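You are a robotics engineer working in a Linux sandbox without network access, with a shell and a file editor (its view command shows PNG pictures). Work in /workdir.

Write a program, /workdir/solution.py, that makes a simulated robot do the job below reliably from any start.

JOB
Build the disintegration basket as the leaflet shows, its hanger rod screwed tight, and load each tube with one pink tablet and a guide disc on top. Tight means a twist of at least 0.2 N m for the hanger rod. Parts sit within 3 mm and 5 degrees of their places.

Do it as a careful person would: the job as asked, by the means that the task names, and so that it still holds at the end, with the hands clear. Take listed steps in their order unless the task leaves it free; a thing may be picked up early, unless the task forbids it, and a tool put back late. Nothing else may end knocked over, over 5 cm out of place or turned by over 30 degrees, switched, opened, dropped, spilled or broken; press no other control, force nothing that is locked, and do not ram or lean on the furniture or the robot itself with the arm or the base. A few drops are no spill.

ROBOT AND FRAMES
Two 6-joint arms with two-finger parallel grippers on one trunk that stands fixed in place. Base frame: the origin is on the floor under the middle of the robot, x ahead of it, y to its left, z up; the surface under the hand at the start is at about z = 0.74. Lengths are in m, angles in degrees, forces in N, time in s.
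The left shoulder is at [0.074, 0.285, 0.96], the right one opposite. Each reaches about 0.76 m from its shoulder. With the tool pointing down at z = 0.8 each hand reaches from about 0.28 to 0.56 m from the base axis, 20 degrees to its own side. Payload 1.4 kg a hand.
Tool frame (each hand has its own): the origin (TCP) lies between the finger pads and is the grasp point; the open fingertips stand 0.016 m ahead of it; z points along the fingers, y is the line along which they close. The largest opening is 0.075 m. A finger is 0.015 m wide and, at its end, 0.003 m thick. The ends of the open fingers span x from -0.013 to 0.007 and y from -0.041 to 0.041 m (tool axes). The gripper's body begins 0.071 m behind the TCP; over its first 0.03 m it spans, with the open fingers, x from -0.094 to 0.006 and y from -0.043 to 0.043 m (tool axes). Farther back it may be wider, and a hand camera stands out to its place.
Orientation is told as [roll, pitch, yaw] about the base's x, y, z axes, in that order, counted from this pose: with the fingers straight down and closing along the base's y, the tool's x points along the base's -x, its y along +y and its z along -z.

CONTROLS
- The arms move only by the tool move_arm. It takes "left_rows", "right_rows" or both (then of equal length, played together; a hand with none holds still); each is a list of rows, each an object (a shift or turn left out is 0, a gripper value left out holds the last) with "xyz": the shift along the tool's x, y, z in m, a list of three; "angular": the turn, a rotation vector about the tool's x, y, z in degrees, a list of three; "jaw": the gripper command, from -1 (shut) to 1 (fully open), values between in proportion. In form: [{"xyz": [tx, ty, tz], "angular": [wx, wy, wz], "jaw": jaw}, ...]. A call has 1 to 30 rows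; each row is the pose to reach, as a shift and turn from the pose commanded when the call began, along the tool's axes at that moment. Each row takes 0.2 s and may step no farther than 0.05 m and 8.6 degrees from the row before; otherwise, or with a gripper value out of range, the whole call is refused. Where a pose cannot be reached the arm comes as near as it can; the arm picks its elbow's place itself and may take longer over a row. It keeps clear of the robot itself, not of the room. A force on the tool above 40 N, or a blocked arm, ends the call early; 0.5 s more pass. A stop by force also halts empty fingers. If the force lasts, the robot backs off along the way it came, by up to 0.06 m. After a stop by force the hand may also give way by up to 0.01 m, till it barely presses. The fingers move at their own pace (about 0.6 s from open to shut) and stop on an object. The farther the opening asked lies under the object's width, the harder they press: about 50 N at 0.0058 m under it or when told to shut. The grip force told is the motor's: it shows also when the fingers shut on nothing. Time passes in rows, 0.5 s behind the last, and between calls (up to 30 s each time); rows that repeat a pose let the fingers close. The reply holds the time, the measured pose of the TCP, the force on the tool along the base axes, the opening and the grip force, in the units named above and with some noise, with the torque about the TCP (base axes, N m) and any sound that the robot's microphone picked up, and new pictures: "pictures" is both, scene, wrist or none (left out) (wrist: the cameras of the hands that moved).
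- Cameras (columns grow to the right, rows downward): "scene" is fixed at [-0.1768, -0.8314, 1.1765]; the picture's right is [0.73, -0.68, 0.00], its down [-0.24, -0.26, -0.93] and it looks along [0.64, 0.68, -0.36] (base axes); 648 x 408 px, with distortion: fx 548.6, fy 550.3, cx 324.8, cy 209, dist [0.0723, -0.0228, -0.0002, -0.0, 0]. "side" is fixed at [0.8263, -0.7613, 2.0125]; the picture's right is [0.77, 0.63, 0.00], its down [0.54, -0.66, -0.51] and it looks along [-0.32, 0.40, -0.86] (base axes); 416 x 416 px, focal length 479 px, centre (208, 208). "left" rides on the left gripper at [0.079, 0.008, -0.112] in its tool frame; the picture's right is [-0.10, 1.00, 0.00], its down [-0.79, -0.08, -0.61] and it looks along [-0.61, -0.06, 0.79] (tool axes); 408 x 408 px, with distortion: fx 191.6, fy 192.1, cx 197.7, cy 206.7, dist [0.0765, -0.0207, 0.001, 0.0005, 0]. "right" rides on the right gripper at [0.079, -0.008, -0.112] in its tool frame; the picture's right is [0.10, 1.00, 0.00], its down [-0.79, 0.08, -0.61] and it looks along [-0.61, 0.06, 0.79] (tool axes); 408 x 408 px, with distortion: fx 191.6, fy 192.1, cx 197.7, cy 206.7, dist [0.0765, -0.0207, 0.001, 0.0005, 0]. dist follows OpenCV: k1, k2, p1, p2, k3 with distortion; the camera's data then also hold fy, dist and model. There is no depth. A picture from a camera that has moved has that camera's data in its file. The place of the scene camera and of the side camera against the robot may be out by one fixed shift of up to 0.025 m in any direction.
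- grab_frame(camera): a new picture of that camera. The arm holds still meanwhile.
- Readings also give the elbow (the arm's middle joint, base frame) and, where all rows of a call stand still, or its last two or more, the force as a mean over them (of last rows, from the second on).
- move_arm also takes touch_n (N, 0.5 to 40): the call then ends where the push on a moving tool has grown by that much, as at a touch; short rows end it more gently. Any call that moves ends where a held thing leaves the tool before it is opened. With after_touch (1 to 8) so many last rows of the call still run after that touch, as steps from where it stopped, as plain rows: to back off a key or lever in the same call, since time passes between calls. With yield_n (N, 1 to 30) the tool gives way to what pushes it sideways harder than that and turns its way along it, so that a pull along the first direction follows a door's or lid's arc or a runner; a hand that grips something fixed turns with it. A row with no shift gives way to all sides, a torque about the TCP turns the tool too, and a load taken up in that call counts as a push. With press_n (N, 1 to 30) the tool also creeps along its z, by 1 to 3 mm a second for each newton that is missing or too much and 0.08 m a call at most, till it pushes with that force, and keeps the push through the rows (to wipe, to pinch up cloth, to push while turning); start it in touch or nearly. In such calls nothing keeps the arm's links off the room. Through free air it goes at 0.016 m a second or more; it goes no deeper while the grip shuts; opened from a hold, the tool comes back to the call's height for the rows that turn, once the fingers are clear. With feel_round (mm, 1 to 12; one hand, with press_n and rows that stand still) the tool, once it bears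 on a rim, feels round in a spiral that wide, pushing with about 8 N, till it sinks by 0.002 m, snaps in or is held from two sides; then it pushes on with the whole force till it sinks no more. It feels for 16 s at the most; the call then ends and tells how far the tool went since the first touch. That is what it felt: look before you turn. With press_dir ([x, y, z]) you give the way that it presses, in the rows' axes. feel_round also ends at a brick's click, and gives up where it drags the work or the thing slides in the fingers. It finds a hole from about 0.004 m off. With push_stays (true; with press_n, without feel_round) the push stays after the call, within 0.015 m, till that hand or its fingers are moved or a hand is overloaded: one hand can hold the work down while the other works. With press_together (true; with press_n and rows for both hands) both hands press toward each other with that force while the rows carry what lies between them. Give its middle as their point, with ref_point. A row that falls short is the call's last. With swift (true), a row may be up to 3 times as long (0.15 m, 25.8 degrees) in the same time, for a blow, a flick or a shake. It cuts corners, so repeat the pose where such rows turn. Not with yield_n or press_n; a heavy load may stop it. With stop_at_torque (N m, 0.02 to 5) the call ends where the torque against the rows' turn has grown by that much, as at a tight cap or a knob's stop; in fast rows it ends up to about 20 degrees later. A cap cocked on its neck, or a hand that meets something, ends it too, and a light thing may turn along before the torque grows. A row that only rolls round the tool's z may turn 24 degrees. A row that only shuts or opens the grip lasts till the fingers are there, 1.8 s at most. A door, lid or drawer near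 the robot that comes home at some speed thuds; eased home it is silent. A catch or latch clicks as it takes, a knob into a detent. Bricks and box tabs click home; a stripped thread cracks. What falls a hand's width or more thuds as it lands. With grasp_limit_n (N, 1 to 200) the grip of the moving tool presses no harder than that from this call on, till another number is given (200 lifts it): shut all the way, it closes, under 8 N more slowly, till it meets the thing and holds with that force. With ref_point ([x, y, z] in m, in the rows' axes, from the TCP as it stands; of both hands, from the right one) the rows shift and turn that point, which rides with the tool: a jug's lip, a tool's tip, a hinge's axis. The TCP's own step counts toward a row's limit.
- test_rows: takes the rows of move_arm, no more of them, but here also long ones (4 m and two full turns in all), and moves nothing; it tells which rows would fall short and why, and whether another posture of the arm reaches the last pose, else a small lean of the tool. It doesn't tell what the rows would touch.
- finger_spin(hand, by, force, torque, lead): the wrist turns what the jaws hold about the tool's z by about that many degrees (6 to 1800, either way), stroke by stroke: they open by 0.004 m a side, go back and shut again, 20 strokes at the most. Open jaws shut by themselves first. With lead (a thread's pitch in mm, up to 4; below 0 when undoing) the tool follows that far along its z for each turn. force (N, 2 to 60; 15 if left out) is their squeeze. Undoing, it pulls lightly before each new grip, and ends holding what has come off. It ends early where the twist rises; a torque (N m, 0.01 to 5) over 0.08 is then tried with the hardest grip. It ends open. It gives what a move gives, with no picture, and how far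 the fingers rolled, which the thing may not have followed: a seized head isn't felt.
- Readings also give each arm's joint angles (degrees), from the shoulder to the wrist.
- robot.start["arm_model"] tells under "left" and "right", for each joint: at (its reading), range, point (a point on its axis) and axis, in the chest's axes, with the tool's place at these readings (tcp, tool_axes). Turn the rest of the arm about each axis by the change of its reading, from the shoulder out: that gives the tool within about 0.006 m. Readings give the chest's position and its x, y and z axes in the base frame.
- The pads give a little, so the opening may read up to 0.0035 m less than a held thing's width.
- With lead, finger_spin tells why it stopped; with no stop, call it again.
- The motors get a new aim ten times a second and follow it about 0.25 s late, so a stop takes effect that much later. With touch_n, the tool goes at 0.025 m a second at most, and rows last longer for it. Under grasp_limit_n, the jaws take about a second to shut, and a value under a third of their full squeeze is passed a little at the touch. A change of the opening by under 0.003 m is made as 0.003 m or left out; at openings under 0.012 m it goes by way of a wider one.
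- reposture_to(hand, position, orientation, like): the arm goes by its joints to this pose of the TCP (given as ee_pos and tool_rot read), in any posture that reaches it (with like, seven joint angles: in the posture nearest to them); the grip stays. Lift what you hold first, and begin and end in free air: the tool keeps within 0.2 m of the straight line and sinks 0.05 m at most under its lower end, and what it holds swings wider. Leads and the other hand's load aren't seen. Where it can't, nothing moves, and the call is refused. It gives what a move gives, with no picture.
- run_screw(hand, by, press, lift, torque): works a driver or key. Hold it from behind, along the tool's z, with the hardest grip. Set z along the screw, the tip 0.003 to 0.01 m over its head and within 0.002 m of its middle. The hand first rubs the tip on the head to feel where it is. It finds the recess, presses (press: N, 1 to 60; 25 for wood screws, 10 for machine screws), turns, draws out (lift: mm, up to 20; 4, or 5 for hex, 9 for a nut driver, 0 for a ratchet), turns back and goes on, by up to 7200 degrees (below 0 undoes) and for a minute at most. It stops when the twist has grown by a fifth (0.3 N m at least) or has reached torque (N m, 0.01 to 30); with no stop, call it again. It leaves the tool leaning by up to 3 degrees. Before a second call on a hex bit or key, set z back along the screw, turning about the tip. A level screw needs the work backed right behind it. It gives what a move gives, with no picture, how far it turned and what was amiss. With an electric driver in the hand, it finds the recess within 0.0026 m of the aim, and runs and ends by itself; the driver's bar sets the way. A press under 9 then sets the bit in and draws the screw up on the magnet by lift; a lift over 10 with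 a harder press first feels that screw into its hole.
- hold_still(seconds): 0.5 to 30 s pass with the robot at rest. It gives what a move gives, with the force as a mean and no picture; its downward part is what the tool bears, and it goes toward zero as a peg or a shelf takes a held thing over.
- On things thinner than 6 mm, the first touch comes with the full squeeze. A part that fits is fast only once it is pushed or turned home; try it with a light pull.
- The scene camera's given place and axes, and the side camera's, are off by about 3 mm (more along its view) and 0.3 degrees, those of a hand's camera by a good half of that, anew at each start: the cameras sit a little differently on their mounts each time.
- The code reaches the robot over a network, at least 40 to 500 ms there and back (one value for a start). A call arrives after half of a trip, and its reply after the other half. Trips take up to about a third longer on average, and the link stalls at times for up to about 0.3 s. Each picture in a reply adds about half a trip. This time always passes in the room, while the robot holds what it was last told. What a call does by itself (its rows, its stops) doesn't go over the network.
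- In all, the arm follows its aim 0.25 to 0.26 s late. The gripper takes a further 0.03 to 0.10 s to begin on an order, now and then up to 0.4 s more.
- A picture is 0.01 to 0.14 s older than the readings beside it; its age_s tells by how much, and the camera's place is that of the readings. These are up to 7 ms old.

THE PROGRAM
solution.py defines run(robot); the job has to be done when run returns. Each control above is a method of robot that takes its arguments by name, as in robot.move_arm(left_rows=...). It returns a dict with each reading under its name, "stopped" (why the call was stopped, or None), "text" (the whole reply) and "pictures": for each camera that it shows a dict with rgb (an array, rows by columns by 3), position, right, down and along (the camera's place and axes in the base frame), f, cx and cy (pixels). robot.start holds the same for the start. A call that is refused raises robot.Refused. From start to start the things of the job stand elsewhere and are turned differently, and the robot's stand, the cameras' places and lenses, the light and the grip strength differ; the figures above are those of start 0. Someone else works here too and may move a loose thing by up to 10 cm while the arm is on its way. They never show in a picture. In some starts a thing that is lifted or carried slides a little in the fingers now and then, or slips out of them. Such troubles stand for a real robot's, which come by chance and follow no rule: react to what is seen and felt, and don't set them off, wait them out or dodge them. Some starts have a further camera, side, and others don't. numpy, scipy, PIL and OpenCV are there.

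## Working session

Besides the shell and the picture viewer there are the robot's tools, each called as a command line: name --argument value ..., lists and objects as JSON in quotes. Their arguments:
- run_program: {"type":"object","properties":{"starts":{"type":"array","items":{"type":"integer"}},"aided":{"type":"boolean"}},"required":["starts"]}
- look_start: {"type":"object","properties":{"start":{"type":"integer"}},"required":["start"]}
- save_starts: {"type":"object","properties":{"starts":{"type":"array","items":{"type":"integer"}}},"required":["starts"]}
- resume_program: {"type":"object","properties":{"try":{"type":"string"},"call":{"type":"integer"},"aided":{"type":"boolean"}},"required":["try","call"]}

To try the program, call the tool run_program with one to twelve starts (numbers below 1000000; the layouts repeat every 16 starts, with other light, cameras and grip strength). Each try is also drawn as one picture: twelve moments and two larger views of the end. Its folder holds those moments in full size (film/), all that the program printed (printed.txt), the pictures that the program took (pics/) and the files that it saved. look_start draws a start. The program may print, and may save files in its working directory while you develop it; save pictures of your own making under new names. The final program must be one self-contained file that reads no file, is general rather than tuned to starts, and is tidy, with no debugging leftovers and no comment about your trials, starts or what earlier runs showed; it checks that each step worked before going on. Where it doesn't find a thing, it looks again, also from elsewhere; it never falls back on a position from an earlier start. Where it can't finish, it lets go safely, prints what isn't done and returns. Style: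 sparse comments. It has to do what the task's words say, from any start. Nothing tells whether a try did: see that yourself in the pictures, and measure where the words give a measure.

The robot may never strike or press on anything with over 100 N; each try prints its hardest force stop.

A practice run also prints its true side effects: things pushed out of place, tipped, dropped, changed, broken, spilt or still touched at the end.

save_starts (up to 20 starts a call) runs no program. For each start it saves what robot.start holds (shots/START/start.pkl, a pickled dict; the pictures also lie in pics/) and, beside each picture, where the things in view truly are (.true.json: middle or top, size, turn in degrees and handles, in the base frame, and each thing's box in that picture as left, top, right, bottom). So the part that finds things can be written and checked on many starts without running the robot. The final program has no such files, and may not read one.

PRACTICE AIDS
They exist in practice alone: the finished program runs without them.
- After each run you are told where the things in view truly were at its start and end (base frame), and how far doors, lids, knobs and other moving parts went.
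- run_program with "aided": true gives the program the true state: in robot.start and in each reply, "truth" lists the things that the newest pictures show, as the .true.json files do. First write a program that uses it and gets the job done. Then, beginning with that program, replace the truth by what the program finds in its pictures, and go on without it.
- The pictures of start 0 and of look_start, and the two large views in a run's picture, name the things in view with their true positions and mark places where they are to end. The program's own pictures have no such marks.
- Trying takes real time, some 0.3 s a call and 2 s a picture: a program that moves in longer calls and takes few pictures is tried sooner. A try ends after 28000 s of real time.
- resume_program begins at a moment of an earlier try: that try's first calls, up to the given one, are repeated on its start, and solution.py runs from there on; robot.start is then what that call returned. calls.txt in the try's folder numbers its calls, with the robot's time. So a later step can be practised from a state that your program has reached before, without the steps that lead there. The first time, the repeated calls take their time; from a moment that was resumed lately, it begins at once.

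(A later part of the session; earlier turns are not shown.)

```bash
cd /workdir; cat build.py; cat src/p1_base.py src/z_run.py src/dev.py
```

```text
import sys,glob,re,base64
# build.py final | dev [x_name] [run:call]
parts=sorted(glob.glob('src/p[0-9]*.py'))
final=sys.argv[1]=='final'
extra=['src/z_run.py'] if final else ['src/dev.py']+['src/'+a+'.py' for a in sys.argv[1:] if a.startswith('x_')]
s=''.join(open(f).read() for f in parts+extra)
if final: s=''.join(l for l in s.splitlines(True) if not l.rstrip().endswith('#D'))
for a in sys.argv[1:]:
    if ':' in a:
        r,c=a.split(':');f=glob.glob(f'runs/{r}*/st{c}.pkl')[-1]
        s+=f'\nRESUME = ({c}, {base64.b64encode(open(f,"rb").read())!r})\n'
open('solution.py','w').write(s)
compile(s,'solution.py','exec')
"""Builds the disintegration basket and loads its tubes, guided by the two hand cameras.

Poses are 4x4 matrices in the base frame, lengths in metres, angles in radians.
"""
import copy
import itertools
from contextlib import suppress
from functools import cached_property
from types import SimpleNamespace

import cv2
import numpy as np
from scipy import ndimage
from scipy.optimize import least_squares
from scipy.spatial.transform import Rotation

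DEG = np.pi / 180
MM = 1e-3
X, Y, Z = 0, 1, 2

TABLE = 0.74
PLATE_R, HOLE_RING = 48 * MM, 31 * MM
PLATE_Z = TABLE + 26 * MM
POCKET_DEPTH, RECESS_DEPTH = 6 * MM, 4.5 * MM
TUBE_R, TUBE_LEN = 13 * MM, 77.5 * MM
LID_THICK, HUB_R, HUB_HEIGHT = 9 * MM, 12.3 * MM, 15 * MM
TABLET_R, TABLET_THICK = 6 * MM, 6 * MM
DISC_R, DISC_THICK, CHAMFER = 10.35 * MM, 9.5 * MM, 1.3 * MM
ROD_R, ROD_LEN, KNOB_R, KNOB_HEIGHT, BUTTON_HEIGHT = 6 * MM, 85 * MM, 13 * MM, 15.5 * MM, 18 * MM
HOLDER, DISC_RACK = (60 * MM, 60 * MM, 40 * MM), (270 * MM, 110 * MM, 6 * MM)
HOLDER_FLOOR, RAIL_OFFSET = 5 * MM, 30 * MM
LID_TOP = TUBE_LEN - POCKET_DEPTH - RECESS_DEPTH + LID_THICK
HUB_TOP = LID_TOP + HUB_HEIGHT
HOLE_ANGLES = (90 + 60 * np.arange(6)) * DEG
HOLES = HOLE_RING * np.c_[np.cos(HOLE_ANGLES), np.sin(HOLE_ANGLES), np.zeros(6)]
BORES = np.array([[0, 0, 4.75], [6, 0, 4.75], [0, 6, 4.75], [-6, 0, 4.75], [0, -6, 4.75]]) * MM


class Setback(Exception):
    """A step did not work out; it may be tried again."""


# ---------------------------------------------------------------- geometry

def rot(axis, angle):
    i, j = (axis + 1) % 3, (axis + 2) % 3
    T = np.tile(np.eye(4), np.shape(angle) + (1, 1))
    T[..., i, i] = T[..., j, j] = np.cos(angle)
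    T[..., j, i] = np.sin(angle)
    T[..., i, j] = -np.sin(angle)
    return T


def at(p):
    T = np.tile(np.eye(4), np.shape(p)[:-1] + (1, 1))
    T[..., :3, 3] = p
    return T


def shift(x=0., y=0., z=0.):
    return at(np.stack(np.broadcast_arrays(x, y, z), -1))


def twist(v):
    """Pose from a shift and a rotation vector."""
    v = np.asarray(v, float)
    T = at(v[..., :3])
    T[..., :3, :3] = Rotation.from_rotvec(v[..., 3:]).as_matrix()
    return T


def untwist(T):
    return np.concatenate([T[..., :3, 3], Rotation.from_matrix(T[..., :3, :3]).as_rotvec()], -1)


def carry(T, points):
    return points @ np.swapaxes(T[..., :3, :3], -1, -2) + T[..., None, :3, 3]


def norm(v):
    return np.linalg.norm(v, axis=-1)


def unit(v):
    return v / norm(v)[..., None]


def wrap(angle, period=2 * np.pi):
    return (angle + period / 2) % period - period / 2


def bearing(v):
    return np.arctan2(v[..., 1], v[..., 0])


def is_upright(pose):
    return abs(pose[2, 2]) > 0.9


def grid(*axes):
    return [a.ravel() for a in np.meshgrid(*axes, indexing='ij')]


inv = np.linalg.inv
DOWN = np.diag([-1., 1., -1., 1.])


def facing(yaw, lean):
    """Tool orientation with the fingers leaning from straight down toward the direction yaw."""
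    return rot(Z, yaw) @ rot(Y, -lean) @ DOWN


# ---------------------------------------------------------------- the arms

UPPER_ARM, FOREARM, ELBOW_BEND, WRIST = 0.264, 0.2523, 0.24, 0.0742
WRIST_TO_TCP = np.array([0.044, 0, 0.1664])
JOINT_LOW = np.array([-148, -88, 2, -88, -88, -118]) * DEG
JOINT_HIGH = np.array([148, 118, 175, 88, 88, 118]) * DEG
MAX_OPENING = 75 * MM
CAMERA_MOUNT = {
    'left': shift(0.079, 0.0078, -0.113) @ rot(Z, 95.59 * DEG) @ rot(X, -37.74 * DEG),
    'right': shift(0.0793, -0.0082, -0.1116) @ rot(Z, 84.41 * DEG) @ rot(X, -37.72 * DEG)}


def link_frames(q):
    q = np.moveaxis(q, -1, 0)
    elbow = rot(Z, q[0]) @ shift(x=0.02) @ rot(Y, q[1]) @ shift(z=UPPER_ARM)
    forearm = elbow @ rot(Y, q[2] - ELBOW_BEND) @ shift(z=FOREARM)
    wrist = forearm @ rot(Y, q[3] + ELBOW_BEND) @ shift(z=WRIST)
    return elbow, forearm, wrist, wrist @ rot(X, q[4]) @ rot(Z, q[5]) @ at(WRIST_TO_TCP)


def forward(q):
    """Tool poses in the frame of the arm's root."""
    return link_frames(q)[-1]


def inverse(T, stretch=0.):
    """Joint angles for tool poses; NaN where the arm is too short by more than stretch."""
    w = T[..., :3, 3] - T[..., :3, :3] @ WRIST_TO_TCP
    swing = bearing(w)
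    M = rot(Z, -swing) @ T
    dip = np.arctan2(M[..., 0, 2], M[..., 2, 2]) % (2 * np.pi)
    N = rot(Y, -dip) @ M
    r = norm(w[..., :2]) - 0.02 - WRIST * np.sin(dip)
    z = w[..., 2] - WRIST * np.cos(dip)
    reach = np.hypot(r, z)
    reach -= np.clip(reach - 0.999 * (UPPER_ARM + FOREARM), 0, stretch)
    c = (reach ** 2 - UPPER_ARM ** 2 - FOREARM ** 2) / (2 * UPPER_ARM * FOREARM)
    bend = np.arccos(np.where(abs(c) <= 1, c, np.nan))
    shoulder = np.arctan2(r, z) - np.arctan2(FOREARM * np.sin(bend), UPPER_ARM + FOREARM * np.cos(bend))
    elbow = bend + ELBOW_BEND
    return np.stack([swing, shoulder, elbow, dip - shoulder - elbow,
                     np.arctan2(-N[..., 1, 2], N[..., 2, 2]), np.arctan2(-N[..., 0, 1], N[..., 0, 0])], -1)


def sag(q):
    """How far the shoulder and the wrist give under the arm's own weight."""
    dip = q[..., 1:4].sum(-1)
    out = np.zeros(np.shape(q))
    out[..., 1] = (0.2 + 0.35 * np.sin(q[..., 1])) * DEG
    out[..., 3] = 0.55 * np.sin(dip) * DEG
    out[..., 4] = 0.34 * np.cos(dip) * np.sin(q[..., 4]) * DEG
    return out


def finger_points():
    """Surface points of one finger; y counts outward from its pad."""
    points = []
    for z in (15, 12.5, 10, 6, 2, -3, -9, -16, -25, -36, -50, -64, -78):
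        back = np.interp(z, (-50, -14, 10, 15), (-94, -38, -13, -7))
        thick = np.interp(z, (-55, -19, -10, 0, 15), (29, 10.3, 6.8, 4.7, 3))
        xs = np.linspace(back, 7, int((7.5 - back) / (5 if z > -5 else 11)) + 2)
        points += [(x, y, z) for x in xs for y in (0, thick)]
    return np.array(points + [(7, 0, z) for z in (-12, -20, -29, -33, -41, -45, -55, -60)]) * MM


def palm_balls():
    """Balls (x, y, z, radius) round the gripper's body and its camera."""
    balls = [(x, y, z, 12) for x in (-84, -64, -44, -24, -4) for y in (-36, -12, 12, 36) for z in (-80, -96)]
    balls += [(-44, 0, z, 34) for z in (-120, -145, -170)]
    balls += [(x, 0, -125, 9) for x in (0, 20, 40, 60)] + [(87, y, -122, 16) for y in (-8, 8)]
    return np.array(balls, float) * MM


FINGER, PALM = finger_points(), palm_balls()
FINGERTIP = np.array([7, 0, 14.3]) * MM


def hand_balls(opening):
    finger = np.c_[FINGER + [0, opening / 2, 0], np.zeros(len(FINGER))]
    return np.vstack([finger, finger * [1, -1, 1, 1], PALM])


def run(robot):
    job = Job(robot)
    try:
        job.work()
    except job.mishaps as setback:
        print('Stopped:', setback)
    job.finish()
    print('Not done: ' + '; '.join(job.undone()) if job.undone() else 'The basket is built and loaded.')


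# ================================================================ development only
import pickle as _pickle, time as _time, traceback as _tb, io as _io, base64 as _b64, sys as _sys
np.set_printoptions(precision=2, suppress=True, linewidth=200)
_print = print
RESUME = None


class Halt(Exception):
    pass


def print(*a, **k):
    if 'file' in k: return _print(*a, **k)
    with open('dbg.txt', 'a') as f: _print(*a, file=f, **k)


class _P(_pickle.Pickler):
    def persistent_id(s, o):
        if isinstance(o, Logged): return 'robot'
        if isinstance(o, dict) and 'stopped' in o and 'text' in o: return 'reply'
        if isinstance(o, (type, Kind)):
            return next((n for n, v in globals().items() if v is o and n != 'SimpleNamespace'), None)


def undump(data, robot):
    u = _pickle.Unpickler(_io.BytesIO(data))
    u.persistent_load = lambda n: robot if n == 'robot' else robot.start if n == 'reply' else globals()[n]
    return u.load()


class Logged:
    def __init__(s, robot, first=0):
        s._r = robot; s.start = robot.start; s.Refused = robot.Refused; s.log = [('start', {}, robot.start)]; s.tag = ''; s.first = first

    def __getattr__(s, name):
        def call(**kw):
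            rep = getattr(s._r, name)(**kw)
            s.log.append((name, dict(kw, tag=s.tag), dict(rep)))
            return rep
        return call

    @property
    def n(s): return s.first + len(s.log) - 1

    setbacks = 0

    def setback(s):
        s.setbacks += 1
        if s.setbacks > 7: raise Halt

    def disc(s, arm):
        return [(round(t['centre'][0] * 1e3), round(t['centre'][1] * 1e3), round(t['centre'][2] * 1e3), t['tilt']) for t in arm.reply.get('truth', []) if 'disc' in t['name'] and t['centre'][2] > 0.83]

    def dump(s, job):
        with open(f'st{s.n}.pkl', 'wb') as f: _P(f).dump(job)
        print('DUMP', s.n)

    def save(s, **extra):
        _pickle.dump(dict(log=s.log, first=s.first, **extra), open('log.pkl', 'wb'))


def main(job):
    job.work()
    job.finish()
    _print('undone', job.undone())


def run(robot):
    robot = Logged(robot, RESUME[0] if RESUME else 0)
    job = undump(_b64.b64decode(RESUME[1]), robot) if RESUME else Job(robot)
    try:
        main(job)
    except Halt:
        pass
    except Exception:
        _tb.print_exc(file=_sys.stdout)
    robot.dump(job)
    robot.save()
```

```bash
cd /workdir; cat src/p9_job.py
```

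```text
# ---------------------------------------------------------------- the job

RISE = {TUBE: 0.09, LID: 0.025, ROD: 0.1, TABLET: 0.04, DISC: 0.035}
SEAT_GAPE = 6 * MM
STROKE_STEP = 5 * DEG
MOST_STROKES, MOST_EARLY_DRAGS, MOST_STEPS, MOST_SETBACKS = 30, 5, 90, 12
TIGHT_READING = 0.36  # N m, with up to 0.1 of joint friction in it


class Job(Hands):
    def __init__(self, robot):
        super().__init__(robot)
        self.tight, self.drags, self.doubts = False, 0, []

    @property
    def mishaps(self):
        return Setback, self.robot.Refused, ValueError, cv2.error

    def seat(self, kind, k, solids):
        pose = self.base @ SEATS[kind][k]
        gape, sight_cost = (2 * MM, 3) if kind is DISC else (SEAT_GAPE, 0)
        return Goal(kind, pose, solids, RISE[kind], gape, sight_cost, self.failures_of(kind, pose[:3, 3]))

    def order_pockets(self):
        """Leaves those pockets till last that can be reached between their neighbours."""
        left, order = list(self.empty[TUBE]), []
        while left:
            def cost(k):
                others = [solid for j in left if j != k for solid in TUBE.solids(self.base @ SEATS[TUBE][j])]
                return min(self.seat(TUBE, k, self.fixed + others).table(arm)[0].min() for arm in self.arms)
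            order.insert(0, min(left, key=cost))
            left.remove(order[0])
        self.empty[TUBE] = order

    @staticmethod
    def displacement(view, shape, pose, room, name, least=0.35):
        """How something shows displaced from where the calibration has it."""
        fit = Fit([view], shape, pose, room)
        print('  ' + name, round(fit.quality, 2), fit.count, (fit.place - pose[:3, 3]) * 1e3, untwist(fit.pose @ inv(pose))[3:] / DEG)  #D
        if fit.quality < least:
            raise Setback(f'the {name} is not in its place')
        return fit.pose @ inv(pose)

    def see_base(self, view):
        with suppress(Setback):
            return self.displacement(view, lambda eye: base_shape(eye, HOLES[self.empty[TUBE]]), self.base, slack(2, 2, 0.3, 0.3), 'lower plate')
        return np.eye(4)

    def see_lid(self, view):
        return self.displacement(view, lid_shape, self.base @ SEATS[LID][0], slack(2, 1, 0.3, 1), 'top plate', 0.15)

    def start(self, thing):
        kind = thing.kind
        return Goal(kind, thing.pose, self.solids(thing), kind.lift, GAPE, 2, self.failures_of(kind, thing.place))

    def rests(self, kind, solids):
        return [] if kind is ROD else rests_for(kind, free_spots(self.arms, solids, self.base), solids)

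    def is_wedged(self, thing):
        """Whether a tablet is too near a wall to lie flat."""
        walls = [solid for solid in self.fixed if solid.pose[2, 3] + solid.half[2] > thing.place[2]]
        return thing.kind is TABLET and any(solid.distance(thing.place) < TABLET_R + 0.5 * MM for solid in walls)

    def fetch(self, thing):
        """Brings a thing to a better place, in an unusual grip or by dragging it. Tells whether there was a way."""
        start, tries = self.start(thing), self.failures_of(thing.kind, thing.place)
        drag = self.plan_drag(thing, start.solids) if self.is_wedged(thing) or tries % 3 == 0 else None
        leg = None if drag else odd_leg(self.arms, start, self.rests(start.kind, start.solids), np.random.default_rng(len(self.failures)))
        print('FETCH', thing.kind.name, thing.place * 1e3, leg and (leg.arm.side, round(float(leg.cost), 1), round(np.arccos(-leg.pick[2, 2]) / DEG), round(np.arccos(-leg.place[2, 2]) / DEG)), 'call', self.robot.n)  #D
        if leg:
            self.pick(thing, leg)
            self.set_down(leg)
            return True
        drag = self.plan_drag(thing, start.solids) if drag is None else drag
        if drag:
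            self.drags += 1
            self.drag(thing, *drag)
            self.look_round()
        return bool(drag)

    def next_in_lee(self):
        """A thing that had better be taken before the basket stands in the way."""
        for thing in self.loose[::-1]:
            if thing.in_lee is None:
                parts = (TUBE,) if thing.kind in (TUBE, LID) else (TUBE, LID, ROD)
                basket = [solid for kind in parts for seat in SEATS[kind] for solid in kind.solids(self.base @ seat)]
                thing.in_lee = thing.kind is not ROD and self.awkwardness(thing.kind, thing.pose, self.fixed + self.fences + basket) > 14
            if thing.in_lee and thing.merit > 0.35 and self.failures_of(thing.kind, thing.place) < 2:
                return thing

    def fit_next(self, kind):
        """Takes the handiest thing of a kind to a seat, or as far as one grip allows."""
        things = [thing for thing in self.loose if thing.kind is kind]
        urgent = self.next_in_lee() if kind is TUBE and self.drags < MOST_EARLY_DRAGS else None
        if urgent and urgent.kind is not TUBE:
            self.failures.append((urgent.kind, urgent.place))
            return self.fetch(urgent)
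        if not things:
            self.failures.append((None, np.zeros(3)))
            raise Setback(f'no {kind.name} is in sight')
        solids = self.solids()
        seats = {self.seat(kind, k, solids): k for k in self.empty[kind][:1 if kind is TUBE else 6]}
        failures = {thing: self.failures_of(kind, thing.place) for thing in things}
        starts = {self.start(thing): thing for thing in ([urgent] if urgent else things)}
        start, end = min(itertools.product(starts, seats),
                         key=lambda pair: (min(best_leg(self.arms, *pair).cost, 30) + 5 * max(failures[starts[pair[0]]] - 1, 0)
                                           + 30 * (starts[pair[0]].merit < 0.35) - 30 * self.on_base(starts[pair[0]].place)))
        thing = starts[start]
        self.failures.append((kind, thing.place))
        leg = first_leg(self.arms, start, end, self.rests(start.kind, start.solids))
        print(kind.name.upper(), seats[end], thing.place * 1e3, leg and (leg.arm.side, round(float(leg.cost), 1), leg.end is end, round(np.arccos(-leg.pick[2, 2]) / DEG), round(np.arccos(-leg.place[2, 2]) / DEG)), 'call', self.robot.n)  #D
        if leg is None or failures[thing] % 3 == 2 or (self.is_wedged(thing) and failures[thing] < 2):
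            if self.fetch(thing):
                return
            if leg is None:
                raise Setback(f'the {kind.name} cannot be reached')
        self.pick(thing, leg)
        if leg.end is not end:
            return self.set_down(leg)
        self.failures[-1] = kind, end.pose[:3, 3]
        {TUBE: self.seat_tube, LID: self.seat_lid, ROD: self.seat_rod, TABLET: self.drop_tablet, DISC: self.drop_disc}[kind](leg)
        if kind in (TABLET, DISC) and not self.holds(kind, seats[end]):
            raise Setback(f'the {kind.name} has missed its tube')
        self.failures.pop()
        self.mark_fitted(kind, seats[end])

    def set_down(self, leg):
        arm = leg.arm
        tool = self.line_up(leg, self.bring(leg), lambda view: np.eye(4), shift(z=5.5 * MM))
        arm.push(tool, arm.pressing(2 * MM) @ shift(z=-2 * MM) @ tool)
        thing = self.let_go(arm, GAPE)
        thing.pose, thing.in_lee = self.on_support(leg.end.pose, thing.kind, 0.012), False
        self.loose.append(thing)

    def seat_tube(self, leg):
        arm = leg.arm
        self.enter(leg, self.see_base, POCKET_DEPTH, POCKET_DEPTH)
        self.let_go(arm, SEAT_GAPE)
        self.robot.tag = 'out'  #D
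        self.displacement(arm.look(), rim_shape, leg.end.pose, slack(1.5, 1, 0.01, 0.01), 'tube', 0.5)

    def seat_lid(self, leg):
        arm = leg.arm
        self.enter(leg, self.see_base, RECESS_DEPTH, RECESS_DEPTH)
        self.let_go(arm, GAPE)
        self.robot.tag = 'out'  #D
        fit = Fit([arm.look()], lid_shape, leg.end.pose, slack(3, 3, 2, 3))
        print('  seated', round(fit.quality, 2), untwist(inv(leg.end.pose) @ fit.pose) / ([MM] * 3 + [DEG] * 3))  #D
        if fit.quality < 0.35 or not self.is_seated(fit.pose):
            raise Setback('the top plate is not seated')

    def lower_rod(self, leg, see_seat, entry):
        """Once the bore guides the rod, it is held lightly, so that it follows and does not bind."""
        arm = leg.arm
        tool = self.enter(leg, see_seat, entry, 8 * MM)
        arm.jaws(0, grasp_limit_n=10)
        height = arm.miss(tool)[2]
        arm.sink(shift(z=height) @ tool, np.linspace(0, height, 9)[1:], 7 * MM)
        print('  stud', arm.miss(tool)[:3] * 1e3, arm.reply[arm.side + '_finger_force'])  #D
        self.let_go(arm, GAPE, 0.03)

    def seat_rod(self, leg):
        self.lower_rod(leg, self.see_lid, ROD_LEN - 4 * MM)

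    def plan_stroke(self):
        """The arm and the grips, about the knob's underside, of the best quarter turn clockwise."""
        knob = Goal(ROD, at(self.base[:3, 3]) @ shift(z=HUB_TOP), self.solids(self.fitted[-1]), 0.04, GAPE)
        strokes = []
        for arm, lean in itertools.product(self.arms, range(10, 55, 5)):
            grips = rot(Z, np.arange(30, -30, -1) * STROKE_STEP) @ grip(lean, 15 * MM)
            costs = knob.judge(arm, knob.pose @ grips) + lean / 30
            strokes += [(costs[k:k + 19].max(), arm, grips[k:k + 19]) for k in range(len(grips) - 18)]
        cost, arm, grips = min(strokes, key=lambda stroke: stroke[0])
        if cost == np.inf:
            raise Setback('the knob cannot be turned')
        return arm, grips

    def plate_turn(self, view):
        """How far the top plate is turned clockwise from its place."""
        seat = self.base @ SEATS[LID][0]
        fits = [Fit([view], lid_shape, seat @ rot(Z, turn * DEG), slack(2, 2, 0.5, 4)) for turn in (0, -7, -14, -21)]
        print('  turn', [(f.count, round(bearing((inv(seat) @ f.pose)[:3, 0]) / DEG, 1)) for f in fits])  #D
        return -bearing((inv(seat) @ max(fits, key=lambda fit: fit.count).pose)[:3, 0])

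    def stroke(self, arm, tools):
        """Turns the knob, slowly once it resists, and back if the top plate comes along. Tells whether to go on."""
        arm.glide(shift(z=-2 * MM) @ tools[1:], pace=0.035, stop_at_torque=0.25)
        for step in range(norm(untwist(inv(tools) @ arm.tool)[:, 3:]).argmin() + 1, len(tools)):
            arm.glide(tools[[step]], look=True)
            torque, turn = arm.reply[arm.side + '_torque'][2], self.plate_turn(arm.look())
            print('  snug', step, torque)  #D
            if turn > 3.5 * DEG:
                arm.glide(tools[[max(step - round(turn / STROKE_STEP), 0)]])
                return False
            if torque > TIGHT_READING:
                self.tight = True
                return False
        return True

    def tighten(self):
        """Turns the knob in quarter turns until the twist is well over what is asked."""
        arm, grips = self.plan_stroke()
        knob = self.base[:3, 3] + [0, 0, HUB_TOP]
        self.robot.tag = 'knob'  #D
        view = self.go(arm, arm.solve(shift(z=0.04) @ at(knob) @ grips[0]), ROD.width + GAPE, look=True)
        tools = at(carry(self.see_lid(view), knob[None])[0]) @ grips
        arm.descend(tools[0], (0.02, 0.008, 0.003))
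        for _ in range(MOST_STROKES):
            arm.creep(shift(z=MM) @ tools[0])
            arm.jaws(0, 4, grasp_limit_n=60)
            felt = arm.opening > 2 * ROD_R + 3 * MM
            go_on = self.grips(arm, ROD) and self.stroke(arm, tools)
            print('STROKE', _, arm.opening, arm.reply[arm.side + '_torque'], arm.miss(tools[0])[2] * 1e3)  #D
            arm.jaws(ROD.width + GAPE)
            if not go_on:
                break
            arm.glide(tools[::-1], pace=0.035)
        arm.take_lead()
        arm.rise(0.04)
        if not felt:
            self.fitted.pop()
            self.empty[ROD].append(0)
        if not self.tight:
            raise Setback('the rod did not come tight')
        self.fitted[-1].pose = at(knob)

    def drop_tablet(self, leg):
        arm = leg.arm
        self.line_up(leg, self.bring(leg), self.see_lid, np.eye(4), 1.5 * MM)
        self.let_go(arm, SEAT_GAPE, 0.025)

    def work_in(self, arm, mouth, plate):
        """Stirs the held disc on the mouth of its hole, pressing ever harder, until the fingertips meet the plate."""
        arm.push(mouth, shift(z=-2 * MM) @ mouth)
        print('  touch', arm.miss(mouth)[:3] * 1e3, round((arm.lowest - plate) * 1e3, 1), self.robot.disc(arm))  #D
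        centre = mouth
        for depth in np.array([3, 4, 6, 8, 10, 10]) * MM:
            miss = arm.miss(mouth)[:3]
            if arm.lowest - plate < 3 * MM:
                centre, radii = at(miss) @ shift(z=-2 * MM) @ mouth, np.linspace(2, 0.7, 12)
            else:
                centre, radii = at(miss * [-0.7, -0.7, 0]) @ centre, np.linspace(1, 2.5, 16)
            arm.stir(arm.pressing(depth) @ centre, radii * MM)
            print('  stir', arm.miss(mouth)[:3] * 1e3, round((arm.lowest - plate) * 1e3, 1), self.robot.disc(arm), arm.reply[arm.side + '_wrist_force'])  #D
            if depth > 3 * MM and arm.lowest - plate < 0.6 * MM:
                break

    def drop_disc(self, leg):
        """The hole is hardly wider than the disc, which may tumble if it is let go before it is well in.
        Later tries lie nearer or farther, as the camera tells that least well."""
        arm, pose = leg.arm, self.bring(leg)
        away = unit((pose - arm.tool @ arm.mount)[:3, 3] * [1, 1, 0])
        for tries, farther in enumerate(np.array([0, -1.5, 1.5, -3, 3, 0, -1.5, 1.5]) * MM):
            over = at(farther * away) @ shift(z=DISC_THICK / 2)
            home = self.line_up(leg, pose, self.see_lid, shift(z=4 * MM) @ over)
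            mouth, plate = over @ home, (home @ arm.hold)[2, 3]
            self.work_in(arm, mouth, plate)
            if arm.lowest - plate < (1.2 + 0.15 * tries) * MM:
                arm.push(arm.pressing(3 * MM) @ at(arm.miss(mouth)[:3]) @ mouth)
                print('  eased', arm.miss(mouth)[:3] * 1e3, round((arm.lowest - plate) * 1e3, 1), self.robot.disc(arm))  #D
                self.let_go(arm, 3.5 * MM, 0.025)
                return
            arm.rise(0.012)
        raise Setback('the disc does not go in')

    def wipe(self, hole, disc, depth):
        """Presses the shut fingertips on a disc that has stuck in the mouth of its hole, and strokes it toward its high side."""
        goal = Goal(DISC, hole @ shift(z=-DISC_THICK / 2), self.solids(), 0.031, -DISC.width)
        grips = np.array([tip_grip(lean, DISC_THICK / 2 + 4 * MM) for lean in LEANS])
        cost, arm, tool = min(((cost + lean / 20 + 2 * (arm is not self.active), arm, tool)
                               for arm in self.arms for cost, tool, lean in zip(*goal.options(arm, grips), LEANS)), key=lambda option: option[0])
        if cost == np.inf:
            raise Setback('a hole cannot be reached')
        self.robot.tag = 'wipe'  #D
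        view = self.go(arm, arm.solve(shift(z=0.03) @ tool), 0, look=True)
        uphill = -unit(disc[:3, 2] * [1, 1, 0])
        top = carry(disc, BORES[:1])[0] - hole[:3, 3]
        start = self.see_lid(view) @ at(top + 4 * MM * uphill) @ shift(z=-4 * MM) @ tool
        arm.descend(start, (0.015, 0.009, 0.006))
        arm.settle(shift(z=0.006) @ start, MM, 2)
        arm.push(start, *[at(way * MM * uphill) @ arm.pressing(min(way / 3, 1) * depth) @ start for way in range(12)])
        print('  wipe', arm.miss(start)[:3] * 1e3, uphill, arm.reply[arm.side + '_wrist_force'])  #D
        arm.rise(0.02)

    def view_down(self, hole):
        """A picture from straight over a hole."""
        random = np.random.default_rng(len(self.failures))
        height, spin, aside, nod = random.uniform([0.09, -np.pi, -0.5, -0.6], [0.2, np.pi, 0.5, -0.3], (8000, 4)).T
        cameras = hole @ shift(z=height) @ rot(X, np.pi) @ rot(Z, spin) @ rot(Y, aside) @ rot(X, nod)
        options = []
        for arm in self.arms:
            joints = arm.solve(cameras @ inv(arm.mount), 5 * DEG)
            costs = norm(joints - arm.joints) + 10 * height + stretch_cost(joints) + 3 * (arm is not self.active)
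            best = np.argsort(costs)[:min(400, np.isfinite(costs).sum())]
            gaps = np.maximum(self.room(arm, joints[best], self.solids(), 0), 1e-4)
            options += [(costs[k] + 0.1 / gap, arm, joints[k]) for k, gap in zip(best, gaps) if gap > 0.015]
        if not options:
            raise Setback('a tube cannot be looked into')
        _, arm, joints = min(options, key=lambda option: option[0])
        self.robot.tag = 'down'  #D
        return self.go(arm, joints, 0, look=True)

    def uppermost(self, k):
        """The kind of part that shows at the bottom of a tube, if any. A disc that sticks in the mouth is freed first."""
        hole = self.base @ shift(z=LID_TOP) @ at(HOLES[k])
        u, v = grid(*[np.arange(-10, 11) * MM] * 2)
        bottom = np.c_[u, v, 0 * u][np.hypot(u, v) <= 10 * MM]
        for depth in np.array([5, 9, 13, 17, 21, 21]) * MM:
            view = self.view_down(hole)
            mouth = self.see_lid(view) @ hole
            tablet_top = mouth @ shift(z=TABLET_THICK - POCKET_DEPTH - LID_TOP)
            pink = np.quantile(sample(view.pink / (view.grey + 0.05), view.pixel(carry(tablet_top, bottom))), 0.88)
            disc, stuck = match_bores(view, mouth @ shift(z=-3 * MM), np.diag(slack(0.4, 1, 14, 0.01)))
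            flat = match_bores(view, tablet_top @ shift(z=DISC_THICK / 2), np.diag(slack(1, 2, 3, 0.01)))[1]
            print('  DOWN', k, round(pink, 2), round(flat, 2), round(stuck, 2), round(np.arccos(disc[2, 2]) / DEG), (view.eye - hole[:3, 3]) * 1e3, [(t['name'][-6:], t['centre'][2], t['tilt']) for t in view.arm.reply.get('truth', []) if t['name'][-4:] in ('disc', 'blet') and norm(t['centre'][:2] - hole[:2, 3]) < 0.018])  #D
            if pink > 0.25:
                return TABLET
            if stuck < 0.3:
                return DISC if flat > 0.15 else None
            self.wipe(hole, hole @ inv(mouth) @ disc, depth)
        raise Setback('a disc sticks in its hole')

    def holds(self, kind, k):
        """Whether a tube holds its tablet, or its disc."""
        uppermost = self.uppermost(k)
        if kind is DISC and uppermost is None:
            self.doubts.append('a disc that may not lie flat on its tablet')
            return True
        return uppermost is kind

    @property
    def kind(self):
        """The kind of part whose turn it is."""
        return next((kind for kind in SEATS if self.empty[kind] or (kind is ROD and not self.tight)), None)

    def empty_hand(self):
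        """Draws the working hand back, and sets down what it still holds."""
        arm = self.active
        if arm is None:
            return
        if arm.held and not self.grips(arm, arm.held.kind):
            if arm.held.kind is ROD and self.on_base(arm.tool[:3, 3]):
                self.mark_fitted(ROD, 0)  # it may have dropped into the bore; tighten() will feel that
            arm.held = None
        with suppress(Setback):
            arm.rise(0.09 if arm.held and arm.held.kind is ROD else 0.03)
        if arm.held:
            kind, solids = arm.held.kind, self.solids()
            rests = self.rests(kind, solids) or [Goal(ROD, self.rod_in_holder, solids, ROD.lift, GAPE)]
            _, tools, rest = min(((*rest.options(arm, inv(arm.hold)[None]), rest) for rest in rests), key=lambda option: option[0][0])
            leg = SimpleNamespace(arm=arm, place=tools[0], end=rest)
            if kind is ROD:
                self.lower_rod(leg, lambda view: np.eye(4), HOLDER[2] - HOLDER_FLOOR)
            else:
                self.set_down(leg)

    def set_up(self):
        for arm in self.arms:
            arm.travel([arm.station(*PARK)], opening=0)
        self.look_round(self.calibrate(self.survey(SURVEY)), furnish=True)
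        self.order_pockets()

    def find_strays(self, kind):
        """The tablets or discs that have come to lie on the top plate."""
        top = self.base @ shift(z=LID_TOP)
        views = [self.view_down(top @ at(hole)) for hole in HOLES[::2]]
        if kind is TABLET:
            fits = find_tablets(Plan(views, self.base, -0.07, 0.07, 0.07), top[2, 3])
            finds = [(at([*fit.place[:2], top[2, 3] + kind.top]), fit.quality) for fit in fits if abs(fit.place[2] - top[2, 3]) < 0.012]
        else:
            guesses = top @ rot(Z, np.arange(24) * 15 * DEG) @ shift(0.034, 0, kind.top)
            finds = [match_bores(view, guess, np.diag(slack(6, 1, 8, 0.01)))
                     for view in views for guess in guesses if norm((guess[:3, 3] - view.eye)[:2]) < 0.036]
            finds = [find for find in finds if norm(carry(top, HOLES)[:, :2] - find[0][:2, 3]).min() > 3.5 * MM]
        print('  strays', [((pose[:3, 3] * 1e3).round(), round(np.arccos(pose[2, 2]) / DEG), round(merit, 2)) for pose, merit in sorted(finds, key=lambda find: -find[1])[:4]])  #D
        finds = [Thing(kind, pose) for pose, merit in sorted(finds, key=lambda find: -find[1]) if merit > 0.35 and self.on_base(pose[:3, 3])]
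        return finds[:1]

    def recover(self):
        """Finds out anew where things are; a missing tablet or disc may have fallen onto the top plate or into a tube."""
        self.empty_hand()
        self.look_round()
        kind = self.kind
        if kind in (TABLET, DISC):
            if self.in_sight(kind) < len(self.empty[kind]):
                self.loose += self.find_strays(kind)
            for k in list(self.empty[kind]):
                if self.in_sight(kind) < len(self.empty[kind]) and self.holds(kind, k):
                    self.mark_fitted(kind, k)

    def work(self):
        if self.base is None:
            self.set_up()
        upset, setbacks = False, 0
        for _ in range(MOST_STEPS):
            if self.kind is None or setbacks > MOST_SETBACKS:
                break
            self.robot.dump(self)  #D
            kind, undone = self.kind, self.undone()
            try:
                if upset:
                    self.recover()
                elif self.empty[kind]:
                    self.fit_next(kind)
                else:
                    self.tighten()
                upset = kind is TUBE and self.kind is LID
            except self.mishaps as setback:
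                if not isinstance(setback, Setback): _tb.print_exc(file=_sys.stdout)  #D
                print('SETBACK', setback, 'call', self.robot.n)  #D
                self.robot.setback()  #D
                upset, setbacks = True, setbacks + 1
            setbacks *= undone == self.undone()

    def finish(self):
        with suppress(*self.mishaps):
            self.empty_hand()
        with suppress(*self.mishaps):
            if self.active:
                self.park()

    def undone(self):
        tasks = [f'{count} x {kind.name} to be put in' for kind, count in self.wanted.items() if count]
        return tasks + ['the rod to be screwed tight'] * (not self.tight) + self.doubts
```

```bash
cd /workdir; cat src/p7_site.py
```

```text
# ---------------------------------------------------------------- the workplace

PARK = (-30, 0.2, 1.0, 0)
SURVEY = [(-15, 0.26, 0.98, 0), (12, 0.26, 0.98, 0), (42, 0.26, 0.98, 0),
          (45, 0.44, 0.98, 15), (28, 0.44, 0.98, 15), (10, 0.44, 0.98, 15), (-10, 0.44, 0.98, 15)]
ELSEWHERE = [(0, 0.19, 0.95, -15), (30, 0.19, 0.95, -15), (55, 0.3, 0.98, 0),
             (48, 0.55, 0.97, 32), (34, 0.55, 0.97, 32), (20, 0.55, 0.97, 32), (4, 0.55, 0.97, 32), (-14, 0.55, 0.97, 32)]
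OWN_WIDTH = 0.45  # to either side of the stand; what lies farther out is likely somebody else's
AMPLE_ROOM, LEAST_ROOM = 40 * MM, 15 * MM
SEATS = {TUBE: at(HOLES) @ shift(z=TUBE_LEN / 2 - POCKET_DEPTH),
         LID: shift(z=np.array([LID_TOP])),
         ROD: shift(z=np.array([HUB_TOP + 4 * MM])),
         TABLET: at(HOLES) @ shift(z=LID_TOP + 8 * MM),
         DISC: at(HOLES) @ shift(z=LID_TOP + 0.2 * MM)}
FINDERS = {TUBE: find_tubes, LID: find_lid, ROD: find_holder, DISC: find_discs, TABLET: find_tablets}


class Workplace:
    """The arms, and what they have seen of the bench."""

    def __init__(self, robot):
        self.robot = robot
        self.arms = [Arm(robot, side) for side in ('left', 'right')]
        self.active = None
        self.base = None
        self.fixed, self.loose, self.fitted, self.unseated = [], [], [], []
        self.furniture, self.fences, self.holder = [], [], None
        self.empty = {kind: list(range(len(seats))) for kind, seats in SEATS.items()}
        self.failures = []

    @property
    def wanted(self):
        return {kind: len(seats) for kind, seats in self.empty.items()}

    @property
    def rod_in_holder(self):
        return at([*self.holder.place[:2], TABLE + HOLDER_FLOOR + ROD_LEN])

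    def failures_of(self, kind, place):
        return sum(other is kind and norm((spot - place)[:2]) < 0.012 for other, spot in self.failures)

    def on_base(self, place):
        return norm((place - self.base[:3, 3])[:2]) < PLATE_R + 5 * MM

    def on_bench(self, place):
        """Whether a place is well behind the front edge of the bench."""
        return (place - self.base[:3, 3]) @ self.base[:3, 0] > -0.2

    def solids(self, but=None):
        return self.fixed + self.fences + [solid for thing in self.loose + self.fitted if thing is not but for solid in thing.solids]

    def other_hand(self, arm):
        return post(at(self.arms[arm is self.arms[0]].tool[:3, 3] - [0, 0, 0.03]), 0.11, 0.4)

    def room(self, arm, joints, solids, opening, far=0.04):
        frames = [arm.root @ frame for frame in link_frames(joints)]
        riding = np.vstack([hand_balls(opening), arm.load])
        return np.minimum(clearance(solids + BODY, frames[3], riding, far), clearance(solids, frames[1], FOREARM_BALLS, far))

    def go(self, arm, goal, opening=None, look=False):
        """Takes the arm to these joint angles by the shortest of a few ways that is clear."""
        if np.isnan(goal).any():
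            raise Setback('out of reach')
        if self.active not in (None, arm):
            self.park()
        self.active = arm
        solids = self.solids() + [self.other_hand(arm)]
        last_width = arm.opening if opening is None else opening

        def raised(q):
            above = arm.solve(shift(z=np.array([0.03, 0.06, 0.1, 0.15])) @ arm.pose(q))
            back = [[q - [0, angle, 0, 0, 0, 0]] for angle in (0.1, 0.2, 0.35, 0.55)]
            return [[]] + [[p] for p in above if not np.isnan(p).any()] + back

        def gaps(joints, far):
            return np.concatenate([self.room(arm, half, solids, width, far) for half, width
                                   in zip(np.array_split(joints, 2), (max(arm.opening, last_width), last_width))])

        ways = [np.array([arm.joints] + up + down + [goal]) for up in raised(arm.joints) for down in raised(goal)]
        tried = []
        for way in sorted(ways, key=lambda way: norm(np.diff(forward(way)[:, :3, 3], axis=0)).sum() + 0.02 * len(way)):
            joints = np.vstack([np.linspace(a, b, int(abs(a - b).max() / 0.025) + 2) for a, b in zip(way, way[1:])])
            gap = gaps(joints, AMPLE_ROOM)
            gone = np.r_[0, np.cumsum(norm(np.diff(forward(joints)[:, :3, 3], axis=0)))]
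            short, tight = ((np.minimum(room, np.minimum(gap[0] + slope * gone, gap[-1] + slope * (gone[-1] - gone))) - gap).max()
                            for room, slope in ((AMPLE_ROOM, 0.3), (LEAST_ROOM, 0.1)))
            tried.append((short + 3 * tight, tight, joints))
            if tried[-1][0] < 5 * MM + 0.2 * MM * len(tried):
                break
        _, tight, joints = min(tried, key=lambda way: way[0])
        print('  go', arm.side, len(tried), round(_ * 1e3), round(tight * 1e3), (arm.pose(goal)[:3, 3] * 1e3).round(), (goal / DEG).round())  #D
        if tight > 6 * MM or gap[-1] < 0:
            raise Setback('no clear way')
        corners = (joints[:, None] == joints).all(-1).sum(1) > 1
        corners[[0, -1]] = True
        arm.travel(eased(joints, np.clip(gaps(joints, 0.08) * np.where(corners, 0.4, 1), 0.015, 0.08)), opening=opening, look=look)
        arm.check()
        return arm.look() if look else None

    def park(self):
        arm, self.active = self.active, None
        self.go(arm, arm.station(*PARK))
        self.active = None

    def survey(self, stations, aside=0):
        views = []
        for arm in sorted(self.arms, key=lambda arm: arm is not self.active):
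            for swing, *rest in stations:
                with suppress(Setback):
                    views.append(self.go(arm, arm.station(swing + aside, *rest), 0, look=True))
        return views

    def calibration_poses(self, arm, view, base, count=6):
        """Postures of wide variety, well above the bench, from which the camera sees the base."""
        random = np.random.default_rng(0)
        places = base[:3, 3] + random.uniform([-0.25, -0.2, 0.14], [0.03, 0.2, 0.3], (40000, 3))
        yaw, lean, roll = random.uniform([-2.5, -1, -0.6], [2.5, 0.6, 0.6], (40000, 3)).T
        tools = at(places) @ rot(Z, yaw) @ rot(Y, lean) @ rot(X, roll) @ DOWN
        q = arm.solve(tools, 6 * DEG)
        seen = carry(inv(tools @ arm.mount), base[None, :3, 3])[:, 0]
        uv = view.image_of(seen) - view.centre
        good = (abs(q[:, 0]) < 1.2) & (norm(seen) < 0.34) & (abs(uv - [0, -105]) < [120, 45]).all(1)
        q, tools = q[good], tools[good]
        behind = block(base @ shift(x=0.28), 0.4, 2, 1)
        q = q[clearance([block(base, 2, 2, 0.12), behind, *BODY, self.other_hand(arm)], tools, hand_balls(0)[::3]) > 0.01]
        chosen = [arm.joints]
        for _ in range(count if len(q) else 0):
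            chosen.append(q[norm((q[:, None] - chosen) * [3, 2, 2, 1, 1, 0.6]).min(1).argmax()])
        return sorted(chosen[1:], key=lambda q: q[5])

    def calibrate(self, views):
        """Finds the base and the errors of the arms. Returns the views with those taken on the way."""
        calibration = Calibration(self.arms, [spot_fingertip([view for view in views if view.arm is arm]) for arm in self.arms])

        def add(view):
            fit = spot_base(view)
            if fit:
                calibration.add(view, fit)
            return view

        for view in views:
            add(view)
        if not calibration.sightings:
            raise Setback('the lower plate was not found')
        calibration.solve()
        base = calibration.base
        self.fixed = [block(base @ shift(z=-0.02), 0.6, 1.4, 0.13), block(base @ shift(x=0.34), 0.3, 0.7, 0.22)]
        for arm in self.arms[::-1]:
            own = next(view for view in views if view.arm is arm)
            for q in self.calibration_poses(arm, own, base):
                with suppress(Setback):
                    views.append(add(self.go(arm, q, look=True)))
        calibration.solve()
        print('calibration', len(calibration.sightings), norm(calibration.misses).round(1), calibration.x[:3], [a.offset / DEG for a in self.arms])  #D
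        self.calibration = calibration  #D
        self.base = calibration.base
        for view in views:
            view.update()
        balance_colours(views, self.base)
        return views

    def support(self, pose, kind, reach=0.008):
        """How far up a thing has to go to rest on the bench or the furniture; None if that is more than reach either way."""
        lifts = np.arange(-reach, reach, 0.25 * MM)
        balls = kind.balls * [0.25, 0.25, 1, 1] if is_upright(pose) else kind.balls
        free = clearance([solid for solid in self.fixed if solid.bears], shift(z=lifts) @ pose, balls) > 0
        return lifts[free.argmax()] if free.any() and not free[0] else None

    def on_support(self, pose, kind, reach=0.008):
        return shift(z=self.support(pose, kind, reach) or 0) @ pose

    def across(self, place):
        return (place - self.base[:3, 3]) @ self.base[:3, 1]

    def merit(self, kind, fit):
        """High for a find that is well seen, lies within the job's part of the bench and rests on something."""
        merit = fit.quality - 3 * max(abs(self.across(fit.place)) - OWN_WIDTH, 0) - self.on_base(fit.place)
        if self.furniture and kind is not ROD:
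            merit -= 0.3 * (self.support(fit.pose, kind) is None)
            merit -= 0.5 * any(solid.distance(fit.place) < 4 * MM for solid in self.fixed if solid.half[2] > 0.015)
        return merit

    def likeliest(self, kind, fits, count):
        """The best of the finds, without those that repeat a better one; a few more if some are doubtful."""
        things = []
        for thing in sorted((Thing(kind, fit.pose, self.merit(kind, fit)) for fit in fits), key=lambda thing: -thing.merit):
            if thing.merit > 0.15 and all(norm((thing.place - other.place)[:2]) > kind.apart for other in things):
                things.append(thing)
        things.sort(key=lambda thing: 0.1 * self.failures_of(kind, thing.place) - thing.merit)
        return things[:count + 2 * any(thing.merit < 0.35 for thing in things[:count])]

    def take_stock(self, views, furnish):
        """Finds the things that are still wanted, and if asked also the furniture. Tells whether all were well seen."""
        plan, wanted = Plan(views, self.base, -0.27, 0.36, 0.64), self.wanted
        fits = {kind: FINDERS[kind](plan) for kind, count in wanted.items() if count}
        if furnish:
            self.furniture = []
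            things = [thing for kind in fits for thing in self.likeliest(kind, fits[kind], wanted[kind])]
            self.furniture = furniture(plan, self.base, things)
        if ROD in fits and (furnish or self.holder is None or self.failures_of(ROD, self.holder.place)):
            self.holder = next(iter(self.likeliest(ROD, fits[ROD], 1)), self.holder)
        self.fixed = self.furniture + ([Solid(self.holder.pose, HOLDER)] if self.holder else [])
        things = [thing for kind in fits if kind is not ROD for thing in self.likeliest(kind, fits[kind], wanted[kind])]
        for thing in things:
            thing.pose = self.on_support(thing.pose, thing.kind)
        if wanted[ROD] and self.holder:
            things.append(Thing(ROD, self.rod_in_holder, self.holder.merit))
        for kind in fits:  #D
            print(kind.name, [(round(float(f.merit), 2), *(f.place * 1e3).round().astype(int).tolist()) for f in self.likeliest(kind, fits[kind], wanted[kind] + 2)])  #D
        self.loose = things + self.unseated
        edges = [side * max([OWN_WIDTH + 0.02] + [side * self.across(thing.place) + 0.07 for thing in things]) for side in (-1, 1)]
        self.fences = [block(self.base @ shift(0.1, edge + 0.3 * np.sign(edge), TABLE - PLATE_Z), 0.5, 0.6, 0.12) for edge in edges]
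        return all(self.in_sight(kind) >= count for kind, count in wanted.items())

    def in_sight(self, kind):
        return sum(thing.kind is kind and thing.merit > 0.35 for thing in self.loose)

    def look_round(self, views=(), furnish=False):
        """Takes stock of the bench, and looks again from elsewhere if something is missing."""
        aside = 7 * np.sin(2.4 * len(self.failures))
        views = list(views) or self.survey(SURVEY, aside)
        if not views:
            raise Setback('the bench cannot be seen')
        self.check_basket(views)
        if not self.take_stock(views, furnish):
            self.take_stock(views + self.survey(ELSEWHERE, aside), furnish)

    def is_seated(self, lid):
        off = untwist(inv(self.base @ SEATS[LID][0]) @ lid)
        return abs(off[:3]).max() < 3 * MM and norm(off[3:5]) < 2 * DEG and abs(off[5]) < 5 * DEG

    def mark_fitted(self, kind, k):
        self.empty[kind].remove(k)
        if kind in (TUBE, LID, ROD):
            self.fitted.append(Thing(kind, self.base @ SEATS[kind][k]))

    def check_basket(self, views):
        """A part that slipped from the hand may have fallen onto its seat, and a tube may have been knocked out."""
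        def fit(shape, seat, room, reaches=(3, 2, 1.5)):
            return Fit(best_views(views, seat[:3, 3]) or views, shape, seat, room, reaches)

        def was_tried(kind, k):
            return k in self.empty[kind] and self.failures_of(kind, (self.base @ SEATS[kind][k])[:3, 3]) > 0

        self.unseated = []
        if was_tried(LID, 0):
            seat = self.base @ SEATS[LID][0] @ shift(z=2 * MM)
            lid = max((fit(lid_shape, seat @ rot(Z, turn * DEG), slack(5, 3, 3, 6), (6, 4, 3, 2, 1.5)) for turn in (0, -20, 20)),
                      key=lambda lid: lid.quality)
            print('  lid', round(lid.quality, 2), untwist(inv(seat) @ lid.pose) / ([MM] * 3 + [DEG] * 3))  #D
            if lid.quality > 0.65 and self.is_seated(lid.pose):
                self.mark_fitted(LID, 0)
            elif lid.quality > 0.65:
                self.unseated = [Thing(LID, lid.pose)]
        if self.empty[LID] and not self.unseated:
            for k, seat in enumerate(self.base @ SEATS[TUBE]):
                quality = fit(rim_shape, seat, slack(1, 1, 0.01, 0.01)).quality
                print('  rim', k, round(quality, 2), k in self.empty[TUBE])  #D
                if was_tried(TUBE, k) and quality > 0.6:
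                    self.mark_fitted(TUBE, k)
                elif k not in self.empty[TUBE] and quality < 0.3:
                    self.fitted = [tube for tube in self.fitted if norm(tube.place - seat[:3, 3]) > TUBE_R]
                    self.empty[TUBE].append(k)
```

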